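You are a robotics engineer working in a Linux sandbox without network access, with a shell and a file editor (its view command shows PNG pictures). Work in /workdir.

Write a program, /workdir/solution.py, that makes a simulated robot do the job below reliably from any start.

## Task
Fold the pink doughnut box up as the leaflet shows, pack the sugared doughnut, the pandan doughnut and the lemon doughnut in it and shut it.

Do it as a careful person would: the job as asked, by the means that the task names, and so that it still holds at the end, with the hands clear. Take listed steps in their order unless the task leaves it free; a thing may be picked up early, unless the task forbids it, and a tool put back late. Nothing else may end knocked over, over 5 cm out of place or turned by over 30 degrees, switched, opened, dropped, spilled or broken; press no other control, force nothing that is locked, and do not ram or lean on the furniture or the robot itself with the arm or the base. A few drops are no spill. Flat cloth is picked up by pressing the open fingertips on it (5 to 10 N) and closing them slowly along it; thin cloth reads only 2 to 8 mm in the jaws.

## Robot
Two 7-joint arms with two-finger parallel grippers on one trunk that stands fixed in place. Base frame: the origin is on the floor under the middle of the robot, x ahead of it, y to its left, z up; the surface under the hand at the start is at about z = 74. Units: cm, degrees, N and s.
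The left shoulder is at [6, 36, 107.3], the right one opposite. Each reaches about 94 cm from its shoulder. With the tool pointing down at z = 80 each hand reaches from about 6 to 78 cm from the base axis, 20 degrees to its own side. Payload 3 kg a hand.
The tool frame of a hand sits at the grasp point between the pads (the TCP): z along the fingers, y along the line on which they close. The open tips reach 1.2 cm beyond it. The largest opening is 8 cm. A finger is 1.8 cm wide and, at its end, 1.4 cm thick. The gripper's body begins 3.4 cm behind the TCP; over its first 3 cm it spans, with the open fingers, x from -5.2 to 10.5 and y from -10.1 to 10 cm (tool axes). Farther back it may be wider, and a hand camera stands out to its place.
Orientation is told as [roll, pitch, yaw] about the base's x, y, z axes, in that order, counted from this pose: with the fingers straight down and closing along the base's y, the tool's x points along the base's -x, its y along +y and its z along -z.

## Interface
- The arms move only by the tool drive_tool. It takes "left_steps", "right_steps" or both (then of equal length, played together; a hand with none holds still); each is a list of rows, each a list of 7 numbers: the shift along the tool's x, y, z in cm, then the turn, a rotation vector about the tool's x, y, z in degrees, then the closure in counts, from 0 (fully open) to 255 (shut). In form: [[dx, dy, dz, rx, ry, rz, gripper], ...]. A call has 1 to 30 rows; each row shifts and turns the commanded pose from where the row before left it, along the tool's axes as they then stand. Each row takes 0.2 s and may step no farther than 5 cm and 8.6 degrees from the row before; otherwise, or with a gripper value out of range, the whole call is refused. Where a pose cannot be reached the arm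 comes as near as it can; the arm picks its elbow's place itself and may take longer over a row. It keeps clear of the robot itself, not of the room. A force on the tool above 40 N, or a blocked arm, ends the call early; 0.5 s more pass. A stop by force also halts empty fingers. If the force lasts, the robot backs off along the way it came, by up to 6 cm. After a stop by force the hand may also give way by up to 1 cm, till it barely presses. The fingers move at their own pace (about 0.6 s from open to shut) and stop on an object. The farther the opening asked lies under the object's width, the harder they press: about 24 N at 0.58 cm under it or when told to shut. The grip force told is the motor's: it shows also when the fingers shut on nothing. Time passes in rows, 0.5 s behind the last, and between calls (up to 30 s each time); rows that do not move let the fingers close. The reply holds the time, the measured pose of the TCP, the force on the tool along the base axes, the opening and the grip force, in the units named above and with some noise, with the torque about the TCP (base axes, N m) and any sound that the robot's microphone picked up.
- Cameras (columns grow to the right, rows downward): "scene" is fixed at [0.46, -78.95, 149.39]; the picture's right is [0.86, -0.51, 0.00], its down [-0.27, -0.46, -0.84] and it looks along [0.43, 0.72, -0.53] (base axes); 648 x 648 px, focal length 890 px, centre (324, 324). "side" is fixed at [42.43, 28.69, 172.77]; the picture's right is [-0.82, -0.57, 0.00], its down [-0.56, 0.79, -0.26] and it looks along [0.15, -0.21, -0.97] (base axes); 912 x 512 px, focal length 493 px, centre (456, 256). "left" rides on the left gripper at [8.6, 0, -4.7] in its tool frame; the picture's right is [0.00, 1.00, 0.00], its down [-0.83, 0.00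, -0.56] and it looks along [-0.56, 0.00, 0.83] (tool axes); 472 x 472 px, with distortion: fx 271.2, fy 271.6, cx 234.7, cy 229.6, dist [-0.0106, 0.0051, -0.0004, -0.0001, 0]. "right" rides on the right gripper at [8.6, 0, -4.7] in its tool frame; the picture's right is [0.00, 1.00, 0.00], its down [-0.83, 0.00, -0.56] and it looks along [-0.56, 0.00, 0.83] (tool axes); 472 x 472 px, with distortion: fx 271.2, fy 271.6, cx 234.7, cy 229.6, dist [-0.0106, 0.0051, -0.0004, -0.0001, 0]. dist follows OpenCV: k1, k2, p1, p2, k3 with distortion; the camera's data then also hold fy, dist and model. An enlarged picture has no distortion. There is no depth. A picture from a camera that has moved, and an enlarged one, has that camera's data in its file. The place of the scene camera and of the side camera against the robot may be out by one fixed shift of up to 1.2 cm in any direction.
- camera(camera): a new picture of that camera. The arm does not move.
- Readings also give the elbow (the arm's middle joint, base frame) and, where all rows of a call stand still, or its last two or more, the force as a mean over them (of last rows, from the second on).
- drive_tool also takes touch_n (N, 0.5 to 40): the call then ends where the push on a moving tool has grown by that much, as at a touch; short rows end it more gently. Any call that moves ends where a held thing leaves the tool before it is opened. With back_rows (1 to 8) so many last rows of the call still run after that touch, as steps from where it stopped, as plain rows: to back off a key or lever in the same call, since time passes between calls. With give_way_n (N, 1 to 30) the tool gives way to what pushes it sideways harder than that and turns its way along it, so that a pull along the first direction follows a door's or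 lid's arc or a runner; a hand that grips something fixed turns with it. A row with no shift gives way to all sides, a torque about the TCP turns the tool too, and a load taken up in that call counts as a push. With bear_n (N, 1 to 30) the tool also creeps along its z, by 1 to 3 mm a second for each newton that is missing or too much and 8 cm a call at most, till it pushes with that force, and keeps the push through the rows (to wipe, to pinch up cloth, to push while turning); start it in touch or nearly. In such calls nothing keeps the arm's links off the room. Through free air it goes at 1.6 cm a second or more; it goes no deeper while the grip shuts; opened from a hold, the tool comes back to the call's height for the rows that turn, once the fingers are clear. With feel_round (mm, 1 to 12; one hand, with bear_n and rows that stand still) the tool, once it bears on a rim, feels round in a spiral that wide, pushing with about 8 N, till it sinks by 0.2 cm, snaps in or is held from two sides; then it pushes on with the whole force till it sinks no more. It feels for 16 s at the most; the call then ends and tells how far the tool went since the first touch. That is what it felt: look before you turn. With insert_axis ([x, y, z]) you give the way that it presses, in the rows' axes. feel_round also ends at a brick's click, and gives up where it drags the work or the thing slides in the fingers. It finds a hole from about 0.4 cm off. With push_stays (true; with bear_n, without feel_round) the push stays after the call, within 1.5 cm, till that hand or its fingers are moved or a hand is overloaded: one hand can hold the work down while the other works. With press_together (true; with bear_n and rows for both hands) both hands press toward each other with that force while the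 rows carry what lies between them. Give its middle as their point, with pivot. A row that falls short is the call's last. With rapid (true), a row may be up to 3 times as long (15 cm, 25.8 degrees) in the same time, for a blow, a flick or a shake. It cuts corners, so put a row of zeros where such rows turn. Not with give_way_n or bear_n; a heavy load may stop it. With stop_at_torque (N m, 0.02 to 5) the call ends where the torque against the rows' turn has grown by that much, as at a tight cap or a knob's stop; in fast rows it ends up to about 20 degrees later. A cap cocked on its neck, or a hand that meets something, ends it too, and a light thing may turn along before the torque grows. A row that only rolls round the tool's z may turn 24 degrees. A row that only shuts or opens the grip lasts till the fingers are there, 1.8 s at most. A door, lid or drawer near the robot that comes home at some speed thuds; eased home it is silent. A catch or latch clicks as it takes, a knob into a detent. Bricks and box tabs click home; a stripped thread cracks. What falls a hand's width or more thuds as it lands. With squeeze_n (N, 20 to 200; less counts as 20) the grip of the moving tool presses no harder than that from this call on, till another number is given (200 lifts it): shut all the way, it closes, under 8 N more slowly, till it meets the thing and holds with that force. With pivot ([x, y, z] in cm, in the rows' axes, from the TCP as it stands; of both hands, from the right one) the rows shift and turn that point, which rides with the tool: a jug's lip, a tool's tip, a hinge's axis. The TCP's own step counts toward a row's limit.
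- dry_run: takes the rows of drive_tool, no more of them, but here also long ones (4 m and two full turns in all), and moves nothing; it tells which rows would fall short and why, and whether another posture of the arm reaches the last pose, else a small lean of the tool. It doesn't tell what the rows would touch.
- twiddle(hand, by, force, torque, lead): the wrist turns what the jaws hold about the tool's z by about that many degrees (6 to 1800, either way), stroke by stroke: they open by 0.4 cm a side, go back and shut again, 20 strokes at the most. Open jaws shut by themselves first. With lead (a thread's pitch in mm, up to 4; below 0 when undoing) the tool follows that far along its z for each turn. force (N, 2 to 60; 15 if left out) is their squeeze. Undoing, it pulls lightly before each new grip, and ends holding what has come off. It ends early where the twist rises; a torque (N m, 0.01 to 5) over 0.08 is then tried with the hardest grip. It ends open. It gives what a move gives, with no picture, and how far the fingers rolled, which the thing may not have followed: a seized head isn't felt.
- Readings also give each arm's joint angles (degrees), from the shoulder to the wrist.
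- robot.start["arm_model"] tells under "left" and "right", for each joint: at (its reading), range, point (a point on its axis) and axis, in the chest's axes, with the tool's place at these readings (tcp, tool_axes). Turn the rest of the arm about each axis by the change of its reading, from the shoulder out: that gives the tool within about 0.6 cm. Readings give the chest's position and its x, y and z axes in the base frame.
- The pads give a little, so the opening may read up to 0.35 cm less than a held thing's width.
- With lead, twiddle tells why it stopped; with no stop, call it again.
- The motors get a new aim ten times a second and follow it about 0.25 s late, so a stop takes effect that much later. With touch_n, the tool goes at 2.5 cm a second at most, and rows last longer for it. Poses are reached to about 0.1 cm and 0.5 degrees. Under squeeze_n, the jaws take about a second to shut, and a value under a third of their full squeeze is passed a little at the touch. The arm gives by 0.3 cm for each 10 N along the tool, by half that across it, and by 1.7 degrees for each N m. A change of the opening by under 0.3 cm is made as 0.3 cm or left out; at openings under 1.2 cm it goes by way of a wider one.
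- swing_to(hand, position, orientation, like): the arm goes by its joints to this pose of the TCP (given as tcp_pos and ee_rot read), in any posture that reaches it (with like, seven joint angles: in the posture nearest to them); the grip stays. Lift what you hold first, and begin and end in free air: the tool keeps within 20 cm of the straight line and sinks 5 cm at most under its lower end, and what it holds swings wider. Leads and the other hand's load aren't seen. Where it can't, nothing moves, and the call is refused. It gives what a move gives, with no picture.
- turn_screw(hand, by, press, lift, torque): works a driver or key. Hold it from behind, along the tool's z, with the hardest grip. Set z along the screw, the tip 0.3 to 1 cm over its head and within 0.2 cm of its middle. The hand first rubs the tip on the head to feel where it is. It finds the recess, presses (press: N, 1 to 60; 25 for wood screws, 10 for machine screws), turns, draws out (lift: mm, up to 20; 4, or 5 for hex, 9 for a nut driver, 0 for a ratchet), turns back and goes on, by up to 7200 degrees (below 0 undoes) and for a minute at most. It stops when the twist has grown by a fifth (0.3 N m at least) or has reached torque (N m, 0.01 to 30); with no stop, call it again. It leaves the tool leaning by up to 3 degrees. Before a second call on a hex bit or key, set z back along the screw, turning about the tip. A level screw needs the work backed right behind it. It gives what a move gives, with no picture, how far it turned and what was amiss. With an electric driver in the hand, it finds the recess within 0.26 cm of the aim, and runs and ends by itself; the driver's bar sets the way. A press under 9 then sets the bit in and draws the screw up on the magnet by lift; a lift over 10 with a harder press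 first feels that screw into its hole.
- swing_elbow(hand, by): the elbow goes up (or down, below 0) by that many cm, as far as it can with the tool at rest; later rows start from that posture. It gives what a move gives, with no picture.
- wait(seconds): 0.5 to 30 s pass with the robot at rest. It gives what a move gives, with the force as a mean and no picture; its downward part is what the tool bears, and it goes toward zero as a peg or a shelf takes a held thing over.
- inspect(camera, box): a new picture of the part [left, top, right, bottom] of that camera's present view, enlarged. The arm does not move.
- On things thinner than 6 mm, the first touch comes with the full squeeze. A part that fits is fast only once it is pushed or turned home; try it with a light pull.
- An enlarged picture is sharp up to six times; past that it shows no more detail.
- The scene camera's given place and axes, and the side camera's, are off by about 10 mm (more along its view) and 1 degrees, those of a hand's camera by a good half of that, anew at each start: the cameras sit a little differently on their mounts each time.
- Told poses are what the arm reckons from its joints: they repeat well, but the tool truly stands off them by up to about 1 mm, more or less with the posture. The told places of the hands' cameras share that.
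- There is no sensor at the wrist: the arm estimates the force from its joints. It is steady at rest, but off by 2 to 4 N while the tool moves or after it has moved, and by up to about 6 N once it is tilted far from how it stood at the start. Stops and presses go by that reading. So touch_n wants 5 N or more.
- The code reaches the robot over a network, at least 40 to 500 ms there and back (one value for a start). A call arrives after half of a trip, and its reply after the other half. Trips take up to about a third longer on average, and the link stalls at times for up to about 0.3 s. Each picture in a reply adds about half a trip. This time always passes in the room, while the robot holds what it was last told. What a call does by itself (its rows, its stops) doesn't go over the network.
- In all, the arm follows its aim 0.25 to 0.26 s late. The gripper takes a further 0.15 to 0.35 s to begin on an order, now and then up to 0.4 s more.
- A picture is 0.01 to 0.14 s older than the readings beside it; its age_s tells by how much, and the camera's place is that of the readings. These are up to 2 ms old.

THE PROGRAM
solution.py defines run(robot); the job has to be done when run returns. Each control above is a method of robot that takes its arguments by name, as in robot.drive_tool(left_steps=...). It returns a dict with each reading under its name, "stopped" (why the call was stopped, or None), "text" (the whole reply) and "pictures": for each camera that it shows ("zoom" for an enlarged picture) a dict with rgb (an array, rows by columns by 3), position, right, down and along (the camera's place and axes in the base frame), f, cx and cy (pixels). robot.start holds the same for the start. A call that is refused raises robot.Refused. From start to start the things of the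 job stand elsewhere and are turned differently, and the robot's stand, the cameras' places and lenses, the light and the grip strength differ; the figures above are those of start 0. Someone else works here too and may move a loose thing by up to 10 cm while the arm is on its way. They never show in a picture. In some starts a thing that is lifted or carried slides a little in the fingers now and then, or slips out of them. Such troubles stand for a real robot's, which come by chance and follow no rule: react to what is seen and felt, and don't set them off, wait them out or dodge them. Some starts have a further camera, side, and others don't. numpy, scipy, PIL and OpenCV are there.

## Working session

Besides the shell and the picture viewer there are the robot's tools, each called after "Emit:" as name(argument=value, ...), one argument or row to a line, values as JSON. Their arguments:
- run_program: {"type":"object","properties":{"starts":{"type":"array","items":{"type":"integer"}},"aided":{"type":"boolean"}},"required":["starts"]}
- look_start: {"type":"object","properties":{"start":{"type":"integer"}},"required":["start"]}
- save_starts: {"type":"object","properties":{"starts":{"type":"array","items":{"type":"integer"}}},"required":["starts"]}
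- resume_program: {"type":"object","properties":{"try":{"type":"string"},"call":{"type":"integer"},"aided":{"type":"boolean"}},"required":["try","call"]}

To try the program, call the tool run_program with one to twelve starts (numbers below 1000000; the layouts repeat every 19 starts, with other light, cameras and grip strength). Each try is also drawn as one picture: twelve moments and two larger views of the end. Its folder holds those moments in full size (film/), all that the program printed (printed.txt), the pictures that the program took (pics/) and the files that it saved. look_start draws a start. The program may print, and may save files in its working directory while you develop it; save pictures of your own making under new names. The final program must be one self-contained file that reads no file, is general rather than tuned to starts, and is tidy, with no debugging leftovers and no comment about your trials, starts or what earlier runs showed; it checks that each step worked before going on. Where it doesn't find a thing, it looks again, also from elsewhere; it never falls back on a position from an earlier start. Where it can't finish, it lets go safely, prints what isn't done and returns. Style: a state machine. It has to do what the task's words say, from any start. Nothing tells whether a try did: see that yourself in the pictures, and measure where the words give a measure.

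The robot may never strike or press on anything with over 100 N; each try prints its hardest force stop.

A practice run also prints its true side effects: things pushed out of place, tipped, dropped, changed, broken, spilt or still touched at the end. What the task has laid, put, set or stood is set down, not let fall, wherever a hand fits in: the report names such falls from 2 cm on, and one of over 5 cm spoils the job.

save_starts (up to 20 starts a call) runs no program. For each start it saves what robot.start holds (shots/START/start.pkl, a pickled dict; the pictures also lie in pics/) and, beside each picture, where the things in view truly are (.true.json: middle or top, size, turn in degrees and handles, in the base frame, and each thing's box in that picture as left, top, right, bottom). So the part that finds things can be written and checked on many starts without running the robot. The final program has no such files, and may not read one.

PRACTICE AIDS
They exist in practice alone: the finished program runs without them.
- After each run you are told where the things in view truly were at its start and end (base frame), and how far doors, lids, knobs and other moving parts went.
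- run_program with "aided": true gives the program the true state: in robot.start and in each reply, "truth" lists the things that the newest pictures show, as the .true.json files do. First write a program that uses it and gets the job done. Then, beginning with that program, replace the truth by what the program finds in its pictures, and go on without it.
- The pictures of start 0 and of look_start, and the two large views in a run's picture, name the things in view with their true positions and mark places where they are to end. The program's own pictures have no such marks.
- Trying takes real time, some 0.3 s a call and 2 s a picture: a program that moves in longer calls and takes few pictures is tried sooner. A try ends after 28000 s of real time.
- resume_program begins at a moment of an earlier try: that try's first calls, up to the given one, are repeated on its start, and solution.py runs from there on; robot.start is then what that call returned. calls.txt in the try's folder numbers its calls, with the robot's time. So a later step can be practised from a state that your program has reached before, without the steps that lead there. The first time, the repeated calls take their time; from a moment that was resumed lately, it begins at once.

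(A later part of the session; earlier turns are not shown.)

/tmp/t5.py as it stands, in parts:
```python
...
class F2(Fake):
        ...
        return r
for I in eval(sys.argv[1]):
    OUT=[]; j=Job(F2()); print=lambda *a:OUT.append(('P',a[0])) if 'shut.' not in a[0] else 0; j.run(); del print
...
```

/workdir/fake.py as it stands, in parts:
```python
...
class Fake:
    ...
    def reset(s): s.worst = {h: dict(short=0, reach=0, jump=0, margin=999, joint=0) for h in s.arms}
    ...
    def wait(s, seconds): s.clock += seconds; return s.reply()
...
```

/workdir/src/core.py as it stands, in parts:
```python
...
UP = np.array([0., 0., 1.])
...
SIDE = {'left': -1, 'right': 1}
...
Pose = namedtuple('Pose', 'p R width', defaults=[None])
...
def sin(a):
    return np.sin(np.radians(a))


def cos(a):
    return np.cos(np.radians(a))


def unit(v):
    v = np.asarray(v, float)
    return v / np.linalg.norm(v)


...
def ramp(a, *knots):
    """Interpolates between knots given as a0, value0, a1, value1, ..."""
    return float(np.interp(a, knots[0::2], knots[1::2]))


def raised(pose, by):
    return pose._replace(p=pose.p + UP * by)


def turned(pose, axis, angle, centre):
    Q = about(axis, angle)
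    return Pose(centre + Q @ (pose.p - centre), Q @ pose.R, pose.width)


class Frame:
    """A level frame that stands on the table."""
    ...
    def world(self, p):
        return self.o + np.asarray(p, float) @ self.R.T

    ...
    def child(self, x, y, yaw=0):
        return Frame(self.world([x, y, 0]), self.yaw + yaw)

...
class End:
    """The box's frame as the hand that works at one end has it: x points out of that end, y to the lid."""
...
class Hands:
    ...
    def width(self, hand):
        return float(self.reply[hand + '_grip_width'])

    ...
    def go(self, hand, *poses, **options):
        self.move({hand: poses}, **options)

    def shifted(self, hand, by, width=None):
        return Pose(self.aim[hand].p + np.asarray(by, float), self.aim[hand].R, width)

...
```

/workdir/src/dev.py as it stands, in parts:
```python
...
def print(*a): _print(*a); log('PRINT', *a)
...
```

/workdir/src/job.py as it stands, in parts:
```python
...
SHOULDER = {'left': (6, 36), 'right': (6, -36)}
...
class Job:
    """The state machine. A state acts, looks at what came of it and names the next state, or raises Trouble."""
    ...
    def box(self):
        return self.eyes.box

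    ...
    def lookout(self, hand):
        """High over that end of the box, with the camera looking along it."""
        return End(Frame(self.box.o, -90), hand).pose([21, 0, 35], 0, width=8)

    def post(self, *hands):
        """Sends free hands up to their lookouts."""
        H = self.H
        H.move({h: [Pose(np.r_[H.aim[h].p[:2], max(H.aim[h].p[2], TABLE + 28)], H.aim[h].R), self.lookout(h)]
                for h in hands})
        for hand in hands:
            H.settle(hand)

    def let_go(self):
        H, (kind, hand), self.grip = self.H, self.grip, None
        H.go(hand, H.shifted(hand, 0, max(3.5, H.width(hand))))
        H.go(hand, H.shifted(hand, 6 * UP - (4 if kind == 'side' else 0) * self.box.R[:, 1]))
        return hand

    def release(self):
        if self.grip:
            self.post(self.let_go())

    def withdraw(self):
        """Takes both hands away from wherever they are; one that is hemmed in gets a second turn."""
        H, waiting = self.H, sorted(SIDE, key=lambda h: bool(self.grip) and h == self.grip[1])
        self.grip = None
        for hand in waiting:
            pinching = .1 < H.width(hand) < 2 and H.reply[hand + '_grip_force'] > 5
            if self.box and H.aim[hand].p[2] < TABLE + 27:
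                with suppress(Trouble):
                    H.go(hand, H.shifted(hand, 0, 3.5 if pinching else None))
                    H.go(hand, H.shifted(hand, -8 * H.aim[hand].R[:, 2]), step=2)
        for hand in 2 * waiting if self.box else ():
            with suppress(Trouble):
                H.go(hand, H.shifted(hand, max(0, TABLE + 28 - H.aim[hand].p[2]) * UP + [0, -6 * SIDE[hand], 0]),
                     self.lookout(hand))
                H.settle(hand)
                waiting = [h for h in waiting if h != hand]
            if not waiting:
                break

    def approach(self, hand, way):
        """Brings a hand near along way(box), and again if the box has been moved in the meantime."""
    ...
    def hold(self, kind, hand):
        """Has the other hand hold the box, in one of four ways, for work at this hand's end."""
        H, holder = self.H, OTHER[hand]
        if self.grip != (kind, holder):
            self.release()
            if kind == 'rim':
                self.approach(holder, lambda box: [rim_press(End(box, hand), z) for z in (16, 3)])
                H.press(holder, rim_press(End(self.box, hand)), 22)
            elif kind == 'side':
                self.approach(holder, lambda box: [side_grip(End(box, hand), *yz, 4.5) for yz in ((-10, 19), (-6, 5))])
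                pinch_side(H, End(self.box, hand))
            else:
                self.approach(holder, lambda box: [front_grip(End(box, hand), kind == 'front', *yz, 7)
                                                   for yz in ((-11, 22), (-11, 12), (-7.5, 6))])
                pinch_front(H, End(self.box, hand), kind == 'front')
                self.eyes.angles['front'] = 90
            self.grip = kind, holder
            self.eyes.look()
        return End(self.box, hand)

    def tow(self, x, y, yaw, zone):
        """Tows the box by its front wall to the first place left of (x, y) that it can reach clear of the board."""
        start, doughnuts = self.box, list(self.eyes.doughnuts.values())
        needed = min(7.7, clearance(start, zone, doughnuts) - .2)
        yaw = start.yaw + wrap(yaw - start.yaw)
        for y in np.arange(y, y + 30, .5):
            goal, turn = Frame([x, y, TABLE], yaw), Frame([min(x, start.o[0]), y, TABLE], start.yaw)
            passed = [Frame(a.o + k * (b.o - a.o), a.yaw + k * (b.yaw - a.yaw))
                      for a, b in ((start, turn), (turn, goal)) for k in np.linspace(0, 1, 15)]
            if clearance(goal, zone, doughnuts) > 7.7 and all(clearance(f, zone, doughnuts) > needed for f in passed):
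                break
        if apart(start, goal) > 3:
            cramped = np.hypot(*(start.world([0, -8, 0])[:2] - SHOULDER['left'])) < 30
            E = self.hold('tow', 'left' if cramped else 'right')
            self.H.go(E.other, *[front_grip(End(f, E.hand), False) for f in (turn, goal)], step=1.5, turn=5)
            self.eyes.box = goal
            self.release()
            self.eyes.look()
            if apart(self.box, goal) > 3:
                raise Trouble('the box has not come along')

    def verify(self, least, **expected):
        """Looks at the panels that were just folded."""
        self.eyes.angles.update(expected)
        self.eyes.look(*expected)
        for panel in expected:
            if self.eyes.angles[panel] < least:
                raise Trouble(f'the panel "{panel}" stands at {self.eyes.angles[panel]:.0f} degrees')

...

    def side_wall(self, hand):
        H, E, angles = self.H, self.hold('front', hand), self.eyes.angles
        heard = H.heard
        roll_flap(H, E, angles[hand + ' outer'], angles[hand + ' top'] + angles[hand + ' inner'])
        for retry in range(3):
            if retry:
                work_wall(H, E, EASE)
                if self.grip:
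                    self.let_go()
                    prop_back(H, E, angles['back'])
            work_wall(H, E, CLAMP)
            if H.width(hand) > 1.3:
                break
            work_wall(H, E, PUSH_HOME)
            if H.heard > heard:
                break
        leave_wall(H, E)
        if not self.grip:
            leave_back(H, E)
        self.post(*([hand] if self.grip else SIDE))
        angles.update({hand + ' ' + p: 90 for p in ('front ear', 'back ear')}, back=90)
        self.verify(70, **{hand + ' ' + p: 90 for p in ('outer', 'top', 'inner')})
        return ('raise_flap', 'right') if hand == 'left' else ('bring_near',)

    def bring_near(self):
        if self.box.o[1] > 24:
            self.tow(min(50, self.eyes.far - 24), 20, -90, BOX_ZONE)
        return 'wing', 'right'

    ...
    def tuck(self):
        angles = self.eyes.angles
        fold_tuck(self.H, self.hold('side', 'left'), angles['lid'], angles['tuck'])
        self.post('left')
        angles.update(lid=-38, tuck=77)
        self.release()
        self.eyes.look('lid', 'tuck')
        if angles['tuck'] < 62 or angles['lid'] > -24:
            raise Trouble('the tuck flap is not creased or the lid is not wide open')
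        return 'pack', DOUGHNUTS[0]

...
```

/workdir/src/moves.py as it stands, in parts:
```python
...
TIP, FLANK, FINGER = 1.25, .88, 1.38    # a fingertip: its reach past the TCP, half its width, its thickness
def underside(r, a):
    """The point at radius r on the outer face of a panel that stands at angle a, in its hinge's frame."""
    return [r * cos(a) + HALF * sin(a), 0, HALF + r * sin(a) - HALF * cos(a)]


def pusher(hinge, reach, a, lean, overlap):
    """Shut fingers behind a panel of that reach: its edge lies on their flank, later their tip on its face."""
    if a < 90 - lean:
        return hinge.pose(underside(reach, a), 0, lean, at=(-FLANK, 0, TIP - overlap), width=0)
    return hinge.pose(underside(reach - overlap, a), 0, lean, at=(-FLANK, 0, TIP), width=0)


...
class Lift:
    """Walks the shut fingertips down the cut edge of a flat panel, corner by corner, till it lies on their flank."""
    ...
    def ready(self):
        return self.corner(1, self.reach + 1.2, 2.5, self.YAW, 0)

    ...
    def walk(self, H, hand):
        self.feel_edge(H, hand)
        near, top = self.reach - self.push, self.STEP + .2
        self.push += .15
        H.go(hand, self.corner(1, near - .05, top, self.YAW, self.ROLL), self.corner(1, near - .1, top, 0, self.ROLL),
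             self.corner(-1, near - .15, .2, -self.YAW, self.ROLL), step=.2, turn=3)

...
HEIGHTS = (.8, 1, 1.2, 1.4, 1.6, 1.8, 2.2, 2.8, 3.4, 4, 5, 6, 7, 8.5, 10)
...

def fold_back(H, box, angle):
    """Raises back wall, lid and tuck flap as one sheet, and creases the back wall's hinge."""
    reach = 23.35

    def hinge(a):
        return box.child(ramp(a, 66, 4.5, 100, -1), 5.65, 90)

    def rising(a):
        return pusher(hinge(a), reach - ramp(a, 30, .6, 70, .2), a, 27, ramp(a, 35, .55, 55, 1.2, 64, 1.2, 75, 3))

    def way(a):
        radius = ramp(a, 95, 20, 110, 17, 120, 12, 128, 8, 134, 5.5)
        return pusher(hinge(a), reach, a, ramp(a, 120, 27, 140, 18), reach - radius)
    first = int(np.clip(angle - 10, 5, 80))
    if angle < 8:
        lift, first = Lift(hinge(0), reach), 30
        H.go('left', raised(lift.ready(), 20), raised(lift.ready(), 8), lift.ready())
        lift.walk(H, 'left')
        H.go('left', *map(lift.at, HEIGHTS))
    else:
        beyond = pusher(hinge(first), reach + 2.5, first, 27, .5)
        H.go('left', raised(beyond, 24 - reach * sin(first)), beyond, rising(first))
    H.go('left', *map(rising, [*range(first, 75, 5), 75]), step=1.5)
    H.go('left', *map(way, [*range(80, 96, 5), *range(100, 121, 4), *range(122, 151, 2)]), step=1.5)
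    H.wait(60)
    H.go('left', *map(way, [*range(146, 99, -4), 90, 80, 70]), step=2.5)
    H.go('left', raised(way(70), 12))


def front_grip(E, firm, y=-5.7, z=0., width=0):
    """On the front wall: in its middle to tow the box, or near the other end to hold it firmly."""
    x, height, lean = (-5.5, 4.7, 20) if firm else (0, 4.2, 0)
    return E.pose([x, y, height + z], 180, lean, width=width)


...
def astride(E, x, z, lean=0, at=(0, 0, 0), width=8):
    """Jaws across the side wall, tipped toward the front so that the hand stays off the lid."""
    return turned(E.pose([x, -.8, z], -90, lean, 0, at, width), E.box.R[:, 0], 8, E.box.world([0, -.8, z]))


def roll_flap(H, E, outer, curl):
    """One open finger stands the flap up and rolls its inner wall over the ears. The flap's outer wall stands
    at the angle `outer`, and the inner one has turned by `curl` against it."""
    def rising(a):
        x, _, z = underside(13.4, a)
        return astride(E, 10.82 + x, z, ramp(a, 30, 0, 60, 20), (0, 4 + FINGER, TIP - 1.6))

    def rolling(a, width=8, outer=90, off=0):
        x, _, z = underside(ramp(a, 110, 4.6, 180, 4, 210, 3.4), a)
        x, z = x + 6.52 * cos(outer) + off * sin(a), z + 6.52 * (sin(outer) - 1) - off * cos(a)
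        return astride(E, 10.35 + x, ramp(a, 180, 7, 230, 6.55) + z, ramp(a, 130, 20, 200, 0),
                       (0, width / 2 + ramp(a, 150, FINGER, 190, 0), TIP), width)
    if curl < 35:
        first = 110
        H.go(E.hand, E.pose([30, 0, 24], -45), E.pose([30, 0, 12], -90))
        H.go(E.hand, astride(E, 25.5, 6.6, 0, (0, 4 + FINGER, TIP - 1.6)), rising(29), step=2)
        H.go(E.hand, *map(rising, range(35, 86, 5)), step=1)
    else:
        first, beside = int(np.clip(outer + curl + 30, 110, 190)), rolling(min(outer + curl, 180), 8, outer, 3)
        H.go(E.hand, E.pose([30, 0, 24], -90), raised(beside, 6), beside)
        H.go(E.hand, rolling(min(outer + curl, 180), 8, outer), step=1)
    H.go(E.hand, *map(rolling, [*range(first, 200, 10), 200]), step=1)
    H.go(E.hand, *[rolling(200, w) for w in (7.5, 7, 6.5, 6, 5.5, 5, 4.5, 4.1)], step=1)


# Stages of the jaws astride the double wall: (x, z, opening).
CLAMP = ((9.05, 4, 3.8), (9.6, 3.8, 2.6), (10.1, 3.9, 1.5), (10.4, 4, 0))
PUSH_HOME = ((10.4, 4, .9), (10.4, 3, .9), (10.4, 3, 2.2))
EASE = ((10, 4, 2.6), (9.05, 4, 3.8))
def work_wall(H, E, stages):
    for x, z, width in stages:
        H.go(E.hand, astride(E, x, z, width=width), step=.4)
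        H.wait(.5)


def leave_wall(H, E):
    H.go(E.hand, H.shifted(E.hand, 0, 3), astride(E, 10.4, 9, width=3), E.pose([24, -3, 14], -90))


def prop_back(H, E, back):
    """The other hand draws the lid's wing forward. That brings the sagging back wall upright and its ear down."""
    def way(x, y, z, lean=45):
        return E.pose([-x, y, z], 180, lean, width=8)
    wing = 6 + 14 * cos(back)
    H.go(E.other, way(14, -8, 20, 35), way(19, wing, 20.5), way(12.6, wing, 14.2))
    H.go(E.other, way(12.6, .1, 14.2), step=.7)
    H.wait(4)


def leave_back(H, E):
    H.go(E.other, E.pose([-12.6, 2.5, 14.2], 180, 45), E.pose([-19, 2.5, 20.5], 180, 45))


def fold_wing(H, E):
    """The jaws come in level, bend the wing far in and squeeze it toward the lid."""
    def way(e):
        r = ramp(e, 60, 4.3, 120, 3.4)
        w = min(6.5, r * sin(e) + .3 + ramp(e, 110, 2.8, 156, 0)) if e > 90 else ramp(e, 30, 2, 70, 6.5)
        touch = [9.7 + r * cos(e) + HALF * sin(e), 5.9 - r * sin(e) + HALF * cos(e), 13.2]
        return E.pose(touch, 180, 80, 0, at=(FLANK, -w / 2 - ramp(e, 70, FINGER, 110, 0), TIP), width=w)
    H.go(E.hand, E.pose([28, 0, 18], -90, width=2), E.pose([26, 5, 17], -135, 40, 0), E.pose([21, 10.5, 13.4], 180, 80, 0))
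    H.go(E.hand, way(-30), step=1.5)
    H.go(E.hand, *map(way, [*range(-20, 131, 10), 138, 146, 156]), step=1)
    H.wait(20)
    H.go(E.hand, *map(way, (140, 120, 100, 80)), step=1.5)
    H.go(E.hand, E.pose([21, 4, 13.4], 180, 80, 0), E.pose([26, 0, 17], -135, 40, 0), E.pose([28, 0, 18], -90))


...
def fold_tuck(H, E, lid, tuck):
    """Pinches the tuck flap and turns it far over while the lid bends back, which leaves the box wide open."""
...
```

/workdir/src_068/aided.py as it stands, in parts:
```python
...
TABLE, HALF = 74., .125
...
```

```bash
cd /workdir; ./w 071_start4 79 104 210 J; echo; grep -n -E 'PRINT|!' runs/071_start7/log.txt | cut -c1-220 | head -20; grep -E 'tow t' runs/071_start*/log.txt | sed -E 's/runs\/071_//; s/\/log.txt//; s/F\([^)]*\)//' | cut -c1-150
```

```text
79 post t195 L(-20.1,6.1,35.0)F(1,2,-3)w8.0J(-6,-34,-2,148,-2,66,-97) R(20.1,-6.2,34.9)F(-0,0,-0)w8.0J(46,-8,-1,125,-0,63,-45) box(0.2,0.6,0.2)y2 
80 settle* t196 R(20.1,-6.2,34.9)F(1,1,0)w8.0J(30,-8,14,125,2,63,-47) box(0.2,0.6,0.2)y2 
83 hold t201 L(-0.1,-7.6,10.2)F(1,-0,-2)w7.0J(-2,-3,35,166,6,17,-44) 
86 hold t204 L(-0.1,-5.8,4.2)F(2,1,-4)w0.3J(5,14,16,160,-32,7,-19) front=90
87 hold t205 L(-0.1,-5.8,4.2)F(2,1,-5)w0.3J(5,14,16,160,-32,7,-19) 
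89 tow t209 L(-6.6,-9.8,4.2)F(-0,1,-3)w0.3J(20,8,-5,172,-38,-1,8) box(-9.0,-4.7,0.2)y26 
90 release t210 L(-0.2,-5.7,4.2)F(1,-0,-2)w3.5J(16,8,-0,172,-36,-1,6) front=86
91 release t212 L(-0.1,-5.7,5.7)F(3,0,-2)w3.5J(-10,4,27,174,-28,3,-0) 
   ! 91 left hand out of reach, approached as far as the arm can: row 1 (row 1: joint 4 at its end (1 is at the shoulder); short by 1.5 cm and 0.0 degrees)
PRINT turn_blank: a pose is out of reach
92 withdraw t212 L(-0.1,-5.7,5.7)F(3,1,-2)w3.5J(-9,4,26,174,-28,3,-0) 
93 withdraw t213 L(-0.1,-5.7,5.8)F(4,0,-2)w3.5J(-12,3,30,174,-25,3,-3) 
   ! 93 left hand out of reach, approached as far as the arm can: row 1 (row 1: joint 4 at its end (1 is at the shoulder); short by 1.9 cm and 0.0 degrees)
94 withdraw t214 L(-0.1,-5.7,5.8)F(4,0,-2)w3.5J(-12,3,30,174,-25,3,-3) 
   ! 94 left hand out of reach, approached as far as the arm can: row 1 (row 1: joint 4 at its end (1 is at the shoulder); short by 3.8 cm and 0.0 degrees)
95 withdraw t216 R(14.8,-14.9,35.0)F(0,1,0)w8.0J(34,-6,21,123,2,64,-37) 
96 withdraw t218 L(-0.1,-5.7,5.9)F(3,3,-2)w8.0J(-9,3,26,174,-29,3,1) 
   ! 96 left hand out of reach, approached as far as the arm can: row 1 (row 1: joint 4 at its end (1 is at the shoulder); short by 3.8 cm and 0.0 degrees)
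97 withdraw t220 R(14.8,-14.9,35.0)F(1,1,-1)w8.0J(34,-6,21,123,3,63,-37) 
99 hold t221 R(5.3,-12.3,29.3)F(-1,-0,0)w7.0J(39,6,26,118,-3,57,-52) 
   ! 99 right hand out of reach, approached as far as the arm can: row 4 (row 4: the arm would meet the other arm; short by 0.4 cm and 1.0 degrees)
PRINT turn_blank: a pose is out of reach
100 withdraw t222 L(-0.0,-5.6,5.8)F(1,0,-1)w8.0J(-9,3,26,174,-29,3,1) 
101 withdraw t223 L(-0.0,-5.6,5.8)F(1,0,-1)w8.0J(-9,3,26,174,-29,3,1) 
   ! 101 left hand out of reach, approached as far as the arm can: row 1 (row 1: joint 4 at its end (1 is at the shoulder); short by 2.0 cm and 0.0 degrees)
102 withdraw t224 L(-0.0,-5.6,5.8)F(1,0,-1)w8.0J(-9,3,26,174,-29,3,1) 
   ! 102 left hand out of reach, approached as far as the arm can: row 1 (row 1: joint 4 at its end (1 is at the shoulder); short by 3.8 cm and 0.0 degrees)
103 withdraw t226 R(14.8,-14.9,35.0)F(1,-0,-0)w8.0J(32,-7,22,123,3,63,-37) 
104 withdraw t227 L(-0.0,-5.6,5.8)F(1,0,-2)w8.0J(-9,3,26,174,-29,3,1) 
   ! 104 left hand out of reach, approached as far as the arm can: row 1 (row 1: joint 4 at its end (1 is at the shoulder); short by 3.8 cm and 0.0 degrees)

22:   ! 28 stopped in row 7 (left hand): the force on the tool passed its limit at 40 N (the readings are from after the stop); the commanded pose is now the measured one
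27:PRINT raise_front: the panel "front" stands at 1 degrees
103:   ! 128 right hand out of reach, approached as far as the arm can: row 11 (row 11: the arm is stretched; short by 1.1 cm and 5.0 degrees)
104:PRINT square_blank: a pose is out of reach
196:   ! 235 right hand out of reach, approached as far as the arm can: row 1 (row 1: the arm would meet the other arm; short by 2.7 cm and 0.0 degrees)
197:PRINT side_wall left: a pose is out of reach
216:   ! 258 stopped in row 2 (left hand): the held thing left the tool; the commanded pose is now the measured one
233:   ! 274 right hand out of reach, approached as far as the arm can: row 1 (row 1: the arm would meet the other arm; short by 2.7 cm and 0.0 degrees)
234:PRINT side_wall left: a pose is out of reach
254:   ! 298 stopped in row 2 (left hand): the held thing left the tool; the commanded pose is now the measured one
271:   ! 314 right hand out of reach, approached as far as the arm can: row 1 (row 1: the arm would meet the other arm; short by 2.7 cm and 0.0 degrees)
272:PRINT side_wall left: a pose is out of reach
280:PRINT Not done: side_wall left and all that comes after it.
start10:59 turn_blank/tow t184 L(10.7,-9.4,4.1)w0.2J(49,18,-18,151,27,13,-39) box(5.7,-6.7,0.1)y62 
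start10:100 square_blank/tow t332 L(-3.4,1.4,4.3)w0.3J(-24,20,31,150,-42,16,-44) box(0.7,5.2,0.2)y-46 back=78
start12:67 turn_blank/tow t181 L(6.6,-9.7,4.1)w0.3J(42,10,-4,168,18,2,-24) box(1.0,-9.2,0.2)y88 
start12:110 square_blank/tow t316 L(4.8,5.7,4.2)w0.3J(-30,23,39,150,-51,18,-34) box(8.7,9.7,0.2)y-46 back=77
start13:92 turn_blank/tow t203 L(12.1,-9.4,4.1)w0.3J(37,14,2,160,-7,6,2) box(7.7,-5.8,0.2)y52 
start13:133 square_blank/tow t329 L(2.3,8.1,4.2)w0.3J(-88,-39,122,144,71,35,-116) box(6.3,12.1,0.2)y-46 back=81
start14:59 turn_blank/tow t159 L(-9.1,-7.7,4.2)w0.3J(17,16,15,155,-25,10,11) box(-7.3,-2.3,0.2)y-17 
start14:102 square_blank/tow t297 L(-1.9,8.3,4.2)w0.3J(-34,26,42,148,-54,21,-33) box(2.2,12.3,0.2)y-46 back=78
start16:61 turn_blank/tow t181 L(5.8,-11.6,4.2)w0.3J(47,10,-12,169,51,2,-60) box(0.5,-9.5,0.2)y69 
start16:102 square_blank/tow t330 R(6.6,4.1,4.2)w0.3J(47,58,17,74,-18,51,-22) box(10.6,7.9,0.2)y-45 back=80
start17:62 turn_blank/tow t178 L(6.2,-4.3,4.2)w0.3J(44,15,-9,157,14,9,-22) box(0.6,-3.2,0.2)y79 
start17:104 square_blank/tow t316 L(1.7,2.7,4.2)w0.3J(-21,24,34,147,-46,18,-34) box(5.7,6.8,0.2)y-46 back=82
start2:78 turn_blank/tow t206 L(-8.5,-9.6,4.1)w0.3J(30,14,7,160,-15,7,7) box(-12.0,-5.1,0.2)y38 
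start2:119 square_blank/tow t341 L(2.2,8.3,4.2)w0.3J(-23,24,36,148,-48,19,-33) box(6.4,12.1,0.2)y-46t1 back=83
start22:88 turn_blank/tow t194 L(-10.1,-11.5,4.3)w0.3J(21,11,9,165,-23,4,7) box(-10.8,-5.9,0.2)y7 
start22:129 square_blank/tow t322 L(5.9,5.3,4.3)w0.3J(-26,24,39,148,-50,20,-31) box(9.9,9.4,0.2)y-46 
start27:65 turn_blank/tow t166 L(10.1,-13.3,4.2)w0.3J(50,12,-8,165,17,4,-19) box(4.8,-11.1,0.1)y69 
start4:89 turn_blank/tow t209 L(-6.6,-9.8,4.2)w0.3J(20,8,-5,172,-38,-1,8) box(-9.0,-4.7,0.2)y26 
start7:88 turn_blank/tow t192 L(-13.8,-13.4,4.2)w0.2J(8,9,-1,169,10,1,-48) box(-15.8,-8.0,0.2)y18 
start7:128 square_blank/tow t318 R(3.8,-0.1,4.2)w0.2J(57,83,19,26,-20,72,-33) box(7.3,4.4,0.1)y-37 back=82
start7:141 square_blank/tow t334 L(0.5,-3.7,4.2)w0.2J(9,16,-6,155,9,10,-95) box(1.2,1.9,0.2)y-9 back=80
```

```bash
cd /workdir; ./w 071_start7 213 237 210 J | grep -v -E 't[0-9]+ +(box|$)'; echo; ./w 071_start17 178 204 210 J | grep -v -E 't[0-9]+ +(box|$)'
```

```text
213 roll_flap t572 L(-17.1,-0.5,11.3)F(-1,1,1)w8.0J(-20,13,-3,139,39,36,-59) LbackE=86 Louter=80
214 roll_flap t575 L(-10.9,-1.0,7.2)F(-1,0,4)w8.0J(-1,16,-8,150,26,8,-34) LbackE=97 Linner=49 Louter=90 Ltop=62
215 roll_flap t578 L(-9.0,-1.1,7.1)F(-2,2,1)w4.2J(2,15,-8,150,25,7,-30) LbackE=93 Linner=51
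216 work_wall t580 L(-9.1,-0.8,4.2)F(1,-1,6)w3.8J(-8,21,1,149,19,2,-26) Linner=95 Ltop=50
217 work_wall t581  LbackE=91
218 work_wall t583 L(-9.6,-0.8,4.0)F(2,0,6)w2.9J(-10,21,2,149,19,3,-27) back=76 Linner=109 Ltop=45
220 work_wall t585 L(-9.9,-0.9,4.0)F(5,1,4)w2.5J(-11,21,2,148,19,3,-27) Linner=114
222 work_wall t588 L(-10.5,-0.8,4.0)F(-1,2,-1)w1.0J(-11,21,1,148,18,3,-28) Linner=125 Ltop=52
224 work_wall t590 L(-10.4,-0.8,4.0)F(-2,2,2)w1.2J(-10,21,1,148,18,3,-28) back=79 Ltop=50
225 work_wall t592  Ltop=52
226 work_wall t593 L(-10.4,-0.8,3.9)F(2,-5,23)w1.1J(-12,22,3,148,19,3,-28) 
228 work_wall t596 L(-10.5,-0.7,4.0)F(1,2,3)w2.2J(-9,22,0,148,18,3,-27) Linner=119
230 work_wall t598 L(-10.0,-0.9,4.0)F(1,1,-0)w2.6J(-9,21,0,149,18,3,-27) Linner=110
232 work_wall t600 L(-9.1,-0.8,4.0)F(-1,0,1)w3.8J(-8,21,0,149,18,2,-26) Linner=101 Ltop=46
234 let_go t603 R(5.4,-5.8,4.8)F(0,-1,2)w3.6J(39,57,23,84,-15,26,-28) front=86
235 let_go t604 R(5.4,-5.8,4.9)F(-0,-0,1)w3.6J(39,57,23,84,-15,26,-28) 
   ! 235 right hand out of reach, approached as far as the arm can: row 1 (row 1: the arm would meet the other arm; short by 2.7 cm and 0.0 degrees)
PRINT side_wall left: a pose is out of reach
236 withdraw t605 L(-9.1,-0.9,4.0)F(-0,-1,1)w3.8J(-8,21,0,149,18,2,-26) 
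237 withdraw t606 L(-9.1,-2.0,11.9)F(1,1,0)w3.8J(0,5,-10,154,8,14,-18) box(2.3,-0.8,0.1)y0 LbackE=81 Linner=73 Louter=52 Ltop=33

178 roll_flap t575 L(-10.8,-1.0,7.2)F(0,0,4)w8.0J(17,14,-8,152,10,6,-1) LbackE=96 Linner=41 Louter=90 Ltop=68
179 roll_flap t578 L(-8.9,-1.0,7.2)F(-2,0,3)w4.1J(21,15,-9,152,10,6,3) 
180 work_wall t580 L(-8.9,-0.8,4.1)F(-1,-0,3)w3.9J(17,21,-5,150,11,2,1) LbackE=93 Linner=85 Ltop=59
182 work_wall t583 L(-9.6,-0.8,4.0)F(-2,-0,2)w2.5J(15,21,-4,150,11,1,0) Linner=102 Ltop=57
184 work_wall t586 L(-10.0,-0.8,3.9)F(0,0,-0)w1.6J(14,21,-4,150,11,1,-0) LbackE=90 Linner=112
185 work_wall t587  LfrontE=90
186 work_wall t589 L(-10.4,-0.8,4.0)F(-1,-0,-4)w0.9J(14,21,-4,150,11,1,-0) back=80 Linner=122
188 work_wall t592 L(-10.4,-0.8,4.0)F(-2,-1,1)w0.9J(15,21,-5,150,11,2,-0) 
190 work_wall t594 L(-10.4,-0.8,4.0)F(-4,-6,24)w0.9J(15,21,-5,150,11,1,-0) 
191 work_wall t596  Ltop=60
192 work_wall t598 L(-10.4,-0.8,4.0)F(1,-1,1)w2.2J(15,21,-5,150,11,1,-0) Linner=114 Ltop=56
194 work_wall t600 L(-9.9,-0.8,4.0)F(0,-1,1)w2.6J(15,21,-5,150,11,1,0) Linner=103
196 work_wall t603 L(-9.0,-0.8,4.1)F(-3,0,0)w3.8J(17,21,-5,150,11,2,1) Linner=96 Ltop=49
198 let_go t606 R(5.6,-5.6,4.8)F(1,1,0)w3.5J(29,40,22,116,1,11,-47) front=85
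199 let_go t607 R(5.5,-5.6,10.7)F(3,-0,1)w3.5J(26,33,25,118,2,17,-46) 
200 prop_back t610 R(12.6,9.1,14.2)F(5,-1,1)w8.0J(-11,48,51,111,21,16,-87) 
201 prop_back t614 R(12.6,0.2,14.2)F(2,-0,-0)w8.0J(-17,45,60,127,24,4,-88) box(0.4,-0.6,0.1)y-3 back=88 Linner=98 Louter=87
203 work_wall t620 L(-8.9,-0.8,4.1)F(1,1,1)w3.8J(17,21,-5,150,11,2,2) box(0.4,-0.6,0.1)y-3 
```

```bash
cd /workdir; cp -r src src_071; python3 - <<'E'
import re
p='src/moves.py'; s=open(p).read()
a=s.index('def fold_back(H, box'); b=s.index('def front_grip')
s=s[:a]+'''def fold_back(H, box, angle):
    """Raises back wall, lid and tuck flap as one sheet, and creases the back wall's hinge."""
    reach = 23.35

    def hinge(a):
        return box.child(ramp(a, 66, 4.5, 100, -1), 5.65, 90)

    def rising(a, overlap=None):
        return pusher(hinge(a), reach - ramp(a, 30, .6, 70, .2), a, 27, overlap or ramp(a, 35, .55, 55, 1.2))

    def way(a):
        radius = ramp(a, 100, 21, 110, 17, 120, 12, 128, 8, 134, 5.5)
        return pusher(hinge(a), reach, a, ramp(a, 120, 27, 140, 18), reach - radius)
    first = int(np.clip(angle - 10, 5, 65))
    if angle < 8:
        lift, first = Lift(hinge(0), reach), 30
        H.go('left', raised(lift.ready(), 20), raised(lift.ready(), 8), lift.ready())
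        lift.walk(H, 'left')
        H.go('left', *map(lift.at, HEIGHTS))
    else:
        beyond = pusher(hinge(first), reach + 2.5, first, 27, .5)
        H.go('left', raised(beyond, 24 - reach * sin(first)), beyond, rising(first))
    # A finger that slid inward under load would buckle the lid's hinge, so it goes in while the sheet eases back.
    H.go('left', *map(rising, [*range(first, 70, 5), 70, 64, 58, 52]), rising(52, 3), step=1.5)
    H.go('left', *[rising(a, ramp(a, 52, 3, 95, 2.1)) for a in range(55, 96, 5)], step=2)
    H.go('left', *map(way, [*range(100, 121, 4), *range(122, 151, 2)]), step=1.5)
    H.wait(60)
    H.go('left', *map(way, [*range(146, 99, -4), 90, 80, 70]), step=2.5)
    H.go('left', raised(way(70), 12))


'''+s[b:]
s=s.replace("(0, 4.2, 0)\n","(0, 4.2, -12 * E.k)\n")
a=s.index('def roll_flap(H, E'); b=s.index('# Stages of the jaws')
s=s[:a]+'''def rolling(E, a, width=8):
    """The inner finger on the inner wall, which points to the angle a from the top of the upright outer wall."""
    x, _, z = underside(ramp(a, 110, 4.6, 180, 4, 210, 3.4), a)
    return astride(E, 10.35 + x, ramp(a, 180, 7, 230, 6.55) + z, ramp(a, 130, 20, 200, 0),
                   (0, width / 2 + ramp(a, 150, FINGER, 190, 0), TIP), width)


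def cradle(E, outer, off=0., width=4.1):
    """The jaws round the rolled flap, whose outer wall stands at that angle."""
    pose = turned(rolling(E, 200, width), E.box.R[:, 1], E.k * (90 - outer), E.box.world([E.k * 10.82, 0, 0]))
    return pose._replace(p=pose.p - off * pose.R[:, 2])


def stand_flap(H, E):
    """One open finger stands the straight flap up and begins to roll its inner wall."""
    def rising(a):
        x, _, z = underside(13.4, a)
        return astride(E, 10.82 + x, z, ramp(a, 30, 0, 60, 20), (0, 4 + FINGER, TIP - 1.6))
    H.go(E.hand, E.pose([30, 0, 24], -45), E.pose([30, 0, 12], -90))
    H.go(E.hand, astride(E, 25.5, 6.6, 0, (0, 4 + FINGER, TIP - 1.6)), rising(29), step=2)
    H.go(E.hand, *map(rising, range(35, 86, 5)), *[rolling(E, a) for a in range(110, 151, 10)], step=1)


def roll_flap(H, E):
    H.go(E.hand, *[rolling(E, a) for a in range(160, 201, 10)], step=1)
    H.go(E.hand, *[rolling(E, 200, w) for w in (7.5, 7, 6.5, 6, 5.5, 5, 4.5, 4.1)], step=1)


def stand_rolled_flap(H, E, outer):
    """Takes up a flap that has been rolled before and has sprung back to that angle."""
    outer = np.clip(outer, 48, 90)
    H.go(E.hand, E.pose([28, 0, 24], -90), cradle(E, outer, 7, 6.5))
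    H.go(E.hand, cradle(E, outer, 0, 6.5), *[cradle(E, a) for a in np.linspace(outer, 90, 9)], step=1)


def unroll_flap(H, E):
    H.go(E.hand, *[cradle(E, a, (90 - a) / 25) for a in range(90, 49, -10)], cradle(E, 50, 8, 6), step=1)


'''+s[b:]
s=s.replace('''PUSH_HOME = ((10.4, 4, .9), (10.4, 3, .9), (10.4, 3, 2.2))''','''PUSH_HOME = ((10.4, 4, .9), (10.4, 2.9, .9), (10.4, 3, 2.2))''')
a=s.index('def leave_wall'); b=s.index('def fold_wing')
s=s[:a]+'''def leave_wall(H, E):
    H.go(E.hand, H.shifted(E.hand, 0, 3), astride(E, 10.4, 12, width=3), E.pose([24, -3, 16], -90))


def prop_back(H, E, back, lid):
    """The other hand draws the lid's wing forward. That brings the sagging back wall upright and its ear down."""
    def way(x, y, z, lean=45):
        return E.pose([-x, y, z], 180, lean, width=8)
    wing = 6 + 6.5 * cos(back) + 7.7 * cos(back + lid)
    H.go(E.other, way(14, -8, 20, 35), way(19, wing, 20.5), way(12.6, wing, 14.2))
    H.go(E.other, way(12.6, 1.3 - 7.7 * sin(lid), 14.2), step=.7)
    H.wait(4)


def leave_back(H, E):
    H.go(E.other, E.pose([-12.6, 4, 14.2], 180, 45), E.pose([-19, 4, 20.5], 180, 45))


'''+s[b:]
open(p,'w').write(s)

p='src/job.py'; s=open(p).read()
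s=s.replace('''        H.go(hand, H.shifted(hand, 6 * UP - (4 if kind == 'side' else 0) * self.box.R[:, 1]))
''','''        H.go(hand, H.shifted(hand, -7.5 * H.aim[hand].R[:, 2]))
''').replace("H, (kind, hand), self.grip = self.H, self.grip, None","H, hand, self.grip = self.H, self.grip[1], None")
s=s.replace('''                H.go(hand, H.shifted(hand, max(0, TABLE + 28 - H.aim[hand].p[2]) * UP + [0, -6 * SIDE[hand], 0]),
                     self.lookout(hand))
''','''                out = H.aim[hand].p[:2] - [0, 6 * SIDE[hand]] - SHOULDER[hand]
                spot = SHOULDER[hand] + unit(out) * np.clip(np.linalg.norm(out), 35, 70)
                H.go(hand, Pose(np.r_[spot, max(H.aim[hand].p[2], TABLE + 28)], H.aim[hand].R), self.lookout(hand))
''')
s=s.replace('''                self.approach(holder, lambda box: [front_grip(End(box, hand), kind == 'front', *yz, 7)
                                                   for yz in ((-11, 22), (-11, 12), (-7.5, 6))])
''','''                y = -11 if self.eyes.angles['back'] > 30 else -7.5
                self.approach(holder, lambda box: [front_grip(End(box, hand), kind == 'front', *yz, 7)
                                                   for yz in ((y, 22), (y, 12), (-7.5, 6))])
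''')
s=s.replace('''            cramped = np.hypot(*(start.world([0, -8, 0])[:2] - SHOULDER['left'])) < 30
            E = self.hold('tow', 'left' if cramped else 'right')
''','''            cramped = min(np.hypot(*(f.world([5, -8, 0])[:2] - SHOULDER['left'])) for f in (start, goal)) < 29
            idle = 'left' if cramped else 'right'
            self.release()
            aside, grips = self.lookout(idle), [f.world([5, -8, 0])[1] * SIDE[idle] for f in (start, turn, goal)]
            aside.p[1] = SIDE[idle] * (min(grips) - 20)
            self.H.go(idle, aside)
            E = self.hold('tow', idle)
''')
a=s.index('    def side_wall('); b=s.index('    def bring_near')
s=s[:a]+'''    def side_wall(self, hand):
        H, E, angles = self.H, self.hold('front', hand), self.eyes.angles
        heard, rolled = H.heard, angles[hand + ' top'] + angles[hand + ' inner'] > 45
        stand_rolled_flap(H, E, angles[hand + ' outer']) if rolled else stand_flap(H, E)
        self.let_go()
        prop_back(H, E, angles['back'], angles['lid'])
        if not rolled:
            roll_flap(H, E)
        for _ in range(3):
            work_wall(H, E, CLAMP)
            if H.width(hand) < 1.3:
                work_wall(H, E, PUSH_HOME)
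            if H.heard == heard:
                work_wall(H, E, EASE)
            if H.heard > heard:
                break
        leave_wall(H, E) if H.heard > heard else unroll_flap(H, E)
        leave_back(H, E)
        self.post(*SIDE)
        angles.update({hand + ' ' + p: 90 for p in ('front ear', 'back ear')}, back=86, front=87)
        self.verify(70, **{hand + ' ' + p: 90 for p in ('outer', 'top', 'inner')})
        return ('raise_flap', 'right') if hand == 'left' else ('bring_near',)

'''+s[b:]
open(p,'w').write(s)
E
sed -i 's/min(grips) - 20/min(grips) - 20/' src/job.py; python3 /tmp/t5.py "range(19)" 2>&1 | cut -c1-330
```

```text
0 [51. 20.] to ['[38. 13.]', '[42. 38.]', '[45. 20.]', '[52. 47.]']
1 [49.  23.5] to ['[32. 16.]', '[36. 41.]', '[43. 24.]', '[45. 50.]']
2 [50.5 20. ] to ['[33. 12.]', '[38. 37.]', '[40. 26.]', '[45. 20.]']
3 [50. 20.] to ['[33. 12.]', '[37. 37.]', '[44. 20.]', '[47. 36.]']
4 [48.5 20. ] to ['[31. 25.]', '[35. 50.]', '[41. 41.]', '[43. 20.]', '[43. 27.]', '[48. 48.]']
5 [50. 20.] to ['[37. 18.]', '[41. 43.]', '[43. 47.]', '[44. 20.]', '[45. 26.]', '[51. 47.]']
6 [50. 20.] to ['[38. 20.]', '[42. 45.]', '[44. 20.]', '[45. 28.]', '[51. 43.]', '[51. 49.]']
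7 [50. 22.] to ['[37. 25.]', '[41. 50.]', '[44. 22.]', '[45. 35.]', '[51. 56.]', '[54. 48.]']
8 [49.5 20. ] to ['[32. 15.]', '[37. 40.]', '[44. 20.]', '[48. 41.]']
9 [50. 20.] to ['[44. 20.]', '[45. 26.]', '[48. 19.]', '[51. 47.]', '[52. 44.]', '[59. 46.]']
10 [50. 20.] to ['[43. 18.]', '[44. 20.]', '[45. 26.]', '[47. 43.]', '[51. 47.]', '[54. 47.]']
11 [50. 26.] to ['[41. 28.]', '[44. 26.]', '[45. 37.]', '[46. 53.]', '[51. 58.]', '[56. 51.]'] | tuck/fold_tuck L:r43 SHORT5.8 j6m0 jump43 | tuck/post L:r44 SHORT10.5 j6m0
12 [49.5 23. ] to ['[32. 20.]', '[37. 45.]', '[43. 39.]', '[44. 23.]']
13 [50.5 20. ] to ['[33. 12.]', '[37. 37.]', '[43. 44.]', '[45. 20.]']
14 [51. 23.] to ['[37. 12.]', '[41. 37.]', '[45. 23.]', '[48. 35.]']
15 [51. 20.] to ['[37. 12.]', '[41. 37.]', '[45. 20.]', '[48. 34.]']
16 [50. 20.] to ['[33. 25.]', '[37. 50.]', '[44. 20.]', '[44. 28.]', '[45. 48.]', '[50. 49.]']
17 [51. 20.] to ['[38. 16.]', '[43. 41.]', '[45. 20.]', '[45. 40.]']
18 [50. 20.] to ['[38. 22.]', '[42. 47.]', '[44. 20.]', '[45. 31.]', '[51. 45.]', '[51. 52.]']
```

```bash
cd /workdir; python3 - <<'E'
p='src/job.py'; s=open(p).read()
s=s.replace('''        angles = self.eyes.angles
        fold_tuck(self.H, self.hold('side', 'left'), angles['lid'], angles['tuck'])
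        self.post('left')
''','''        angles, hand = self.eyes.angles, 'left' if self.box.o[1] < 24 else 'right'
        fold_tuck(self.H, self.hold('side', hand), angles['lid'], angles['tuck'])
        self.post(hand)
''')
open(p,'w').write(s)
E
cat > /tmp/t6.py <<'E'
import sys,re
src=open('/tmp/t5.py').read()
src=src[:src.index('for I in eval')]
exec(src)
I=11
for hand in ('left','right'):
  for x in (46,48,50,52,54):
    for y in (18,20,23,26,29):
        OUT=[]; j=Job(F2()); j.eyes.box=Frame([x,y,74],-90); j.eyes.angles['back']=90
        j.post(*SIDE)
        def f():
            fold_tuck(j.H, j.hold('side', hand), 0, 0); j.post(hand); j.release()
        j.robot.reset()
        def run(): f()
        try: run()
        except Exception as e: OUT.append(('E',str(e)))
        if OUT: print(hand,x,y,OUT[:2])
E
python3 /tmp/t6.py 2>&1 | cut -c1-200
```

```text
Traceback (most recent call last):
  File "/tmp/t6.py", line 10, in <module>
    j.post(*SIDE)
    ~~~~~~^^^^^^^
  File "<string>", line 70, in post
  File "<string>", line 150, in move
  File "<string>", line 25, in drive_tool
AttributeError: 'NoneType' object has no attribute 'f_code'
```

```bash
cd /workdir; sed -i 's/^        j.post(\*SIDE)$//; s/^            fold_tuck(j.H/            j.post(*SIDE); fold_tuck(j.H/' /tmp/t6.py; python3 /tmp/t6.py 2>&1 | cut -c1-200
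```

```text
left 46 26 [('f/fold_tuck', 'L:r45 SHORT7.2 j6m0'), ('f/post', 'L:r44 SHORT8.2 j5m0')]
left 46 29 [('f/fold_tuck', 'L:r43 SHORT1.1 j5m0 jump54'), ('f/fold_tuck', 'L:r37 SHORT1.1 j5m0')]
left 48 26 [('f/fold_tuck', 'L:r47 SHORT7.2 j6m0 jump35'), ('f/post', 'L:r45 SHORT8.1 j5m0')]
left 48 29 [('f/fold_tuck', 'L:r40 SHORT7.0 j6m0 jump40'), ('f/fold_tuck', 'L:r35 SHORT7.2 j6m0')]
left 50 23 [('f/fold_tuck', 'L:r43 SHORT4.0 j6m0 jump31'), ('f/fold_tuck', 'L:r37 SHORT3.9 j6m0 jump31')]
left 50 26 [('f/fold_tuck', 'L:r43 SHORT5.6 j6m0 jump39'), ('f/fold_tuck', 'L:r36 SHORT5.8 j6m0 jump31')]
left 50 29 [('f/fold_tuck', 'L:r42 SHORT5.9 j6m0'), ('f/fold_tuck', 'L:r38 SHORT6.0 j6m0')]
left 52 18 [('f/fold_tuck', 'L:r46 SHORT2.9 j6m0'), ('f/fold_tuck', 'L:r40 SHORT2.9 j6m0 jump31')]
left 52 20 [('f/fold_tuck', 'L:r45 SHORT3.3 j6m0 jump39'), ('f/fold_tuck', 'L:r40 SHORT3.3 j6m0')]
left 52 23 [('f/fold_tuck', 'L:r45 SHORT4.0 j6m0'), ('f/fold_tuck', 'L:r39 SHORT4.1 j6m0')]
left 52 26 [('f/fold_tuck', 'L:r44 SHORT5.1 j6m0'), ('f/fold_tuck', 'L:r38 SHORT5.3 j6m0')]
left 52 29 [('f/fold_tuck', 'L:r44 SHORT6.7 j6m0'), ('f/fold_tuck', 'L:r39 SHORT7.5 j6m0')]
left 54 18 [('f/fold_tuck', 'L:r48 SHORT2.6 j6m0'), ('f/fold_tuck', 'L:r42 SHORT2.6 j6m0')]
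left 54 20 [('f/fold_tuck', 'L:r47 SHORT3.0 j6m0'), ('f/fold_tuck', 'L:r42 SHORT3.0 j6m0')]
left 54 23 [('f/fold_tuck', 'L:r47 SHORT3.8 j6m0'), ('f/fold_tuck', 'L:r41 SHORT3.9 j6m0')]
left 54 26 [('f/fold_tuck', 'L:r46 SHORT5.8 j6m0 jump31'), ('f/fold_tuck', 'L:r41 SHORT5.8 j6m0')]
left 54 29 [('f/fold_tuck', 'L:r46 SHORT4.6 j6m0'), ('f/fold_tuck', 'L:r41 SHORT4.9 j6m0')]
right 46 18 [('f/hold/approach', 'L:r37 SHORT5.2 j4m0 jump95'), ('f/hold/pinch_side', 'L:r26 SHORT1.9 j1m0')]
right 46 20 [('f/hold/approach', 'L:r37 SHORT2.5 j4m0 jump96'), ('f/release/post', 'L:r40 SHORT0.4 j4m0 jump51')]
right 46 23 [('f/hold/approach', 'L:r37 SHORT2.9 j4m0 jump100'), ('f/release/post', 'L:r40 SHORT0.7 j4m0 jump51')]
right 46 26 [('f/hold/approach', 'L:r38 SHORT2.9 j4m0 jump104'), ('f/release/post', 'L:r40 SHORT0.8 j4m0 jump55')]
right 46 29 [('f/hold/approach', 'L:r39 SHORT2.7 j4m0 jump108'), ('f/release/post', 'L:r40 SHORT11.1 j6m0 jump32')]
right 48 18 [('f/hold/approach', 'L:r38 SHORT0.8 j4m0 jump34')]
right 48 20 [('f/hold/approach', 'L:r38 SHORT1.2 j4m0 jump41')]
right 48 23 [('f/hold/approach', 'L:r39 SHORT1.5 j4m0 jump57')]
right 48 26 [('f/hold/approach', 'L:r39 SHORT1.6 j4m0 jump61')]
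right 48 29 [('f/hold/approach', 'L:r40 SHORT1.5 j4m0 jump54'), ('f/fold_tuck', 'R:r71')]
right 50 29 [('f/fold_tuck', 'R:r72 SHORT0.2 jump31'), ('f/fold_tuck', 'R:r72')]
right 52 18 [('f/hold/pinch_side', 'L:r29 SHORT0.2 j6m0'), ('f/hold/pinch_side', 'L:r30 SHORT0.3 j6m0')]
right 52 20 [('f/hold/pinch_side', 'L:r29 SHORT0.3 j6m0'), ('f/hold/pinch_side', 'L:r29 SHORT0.4 j6m0')]
right 52 23 [('f/hold/pinch_side', 'L:r29 SHORT0.5 j6m0'), ('f/hold/pinch_side', 'L:r29 SHORT0.5 j6m0')]
right 52 26 [('f/fold_tuck', 'R:r71'), ('f/fold_tuck', 'R:r71')]
right 52 29 [('f/fold_tuck', 'R:r72 SHORT1.0'), ('f/fold_tuck', 'R:r72 SHORT0.8')]
right 54 18 [('f/release/post', 'L:r47 SHORT9.8 j5m0 jump78')]
right 54 20 [('f/release/post', 'L:r47 SHORT10.0 j5m0 jump90')]
right 54 23 [('f/hold/pinch_side', 'L:r31 SHORT0.2 j6m0'), ('f/fold_tuck', 'R:r71')]
right 54 26 [('f/hold/pinch_side', 'L:r31 SHORT0.2 j6m0'), ('f/hold/pinch_side', 'L:r31 SHORT0.2 j6m0')]
right 54 29 [('f/hold/pinch_side', 'L:r31 SHORT0.2 j6m0'), ('f/fold_tuck', 'R:r72 SHORT1.8')]
```

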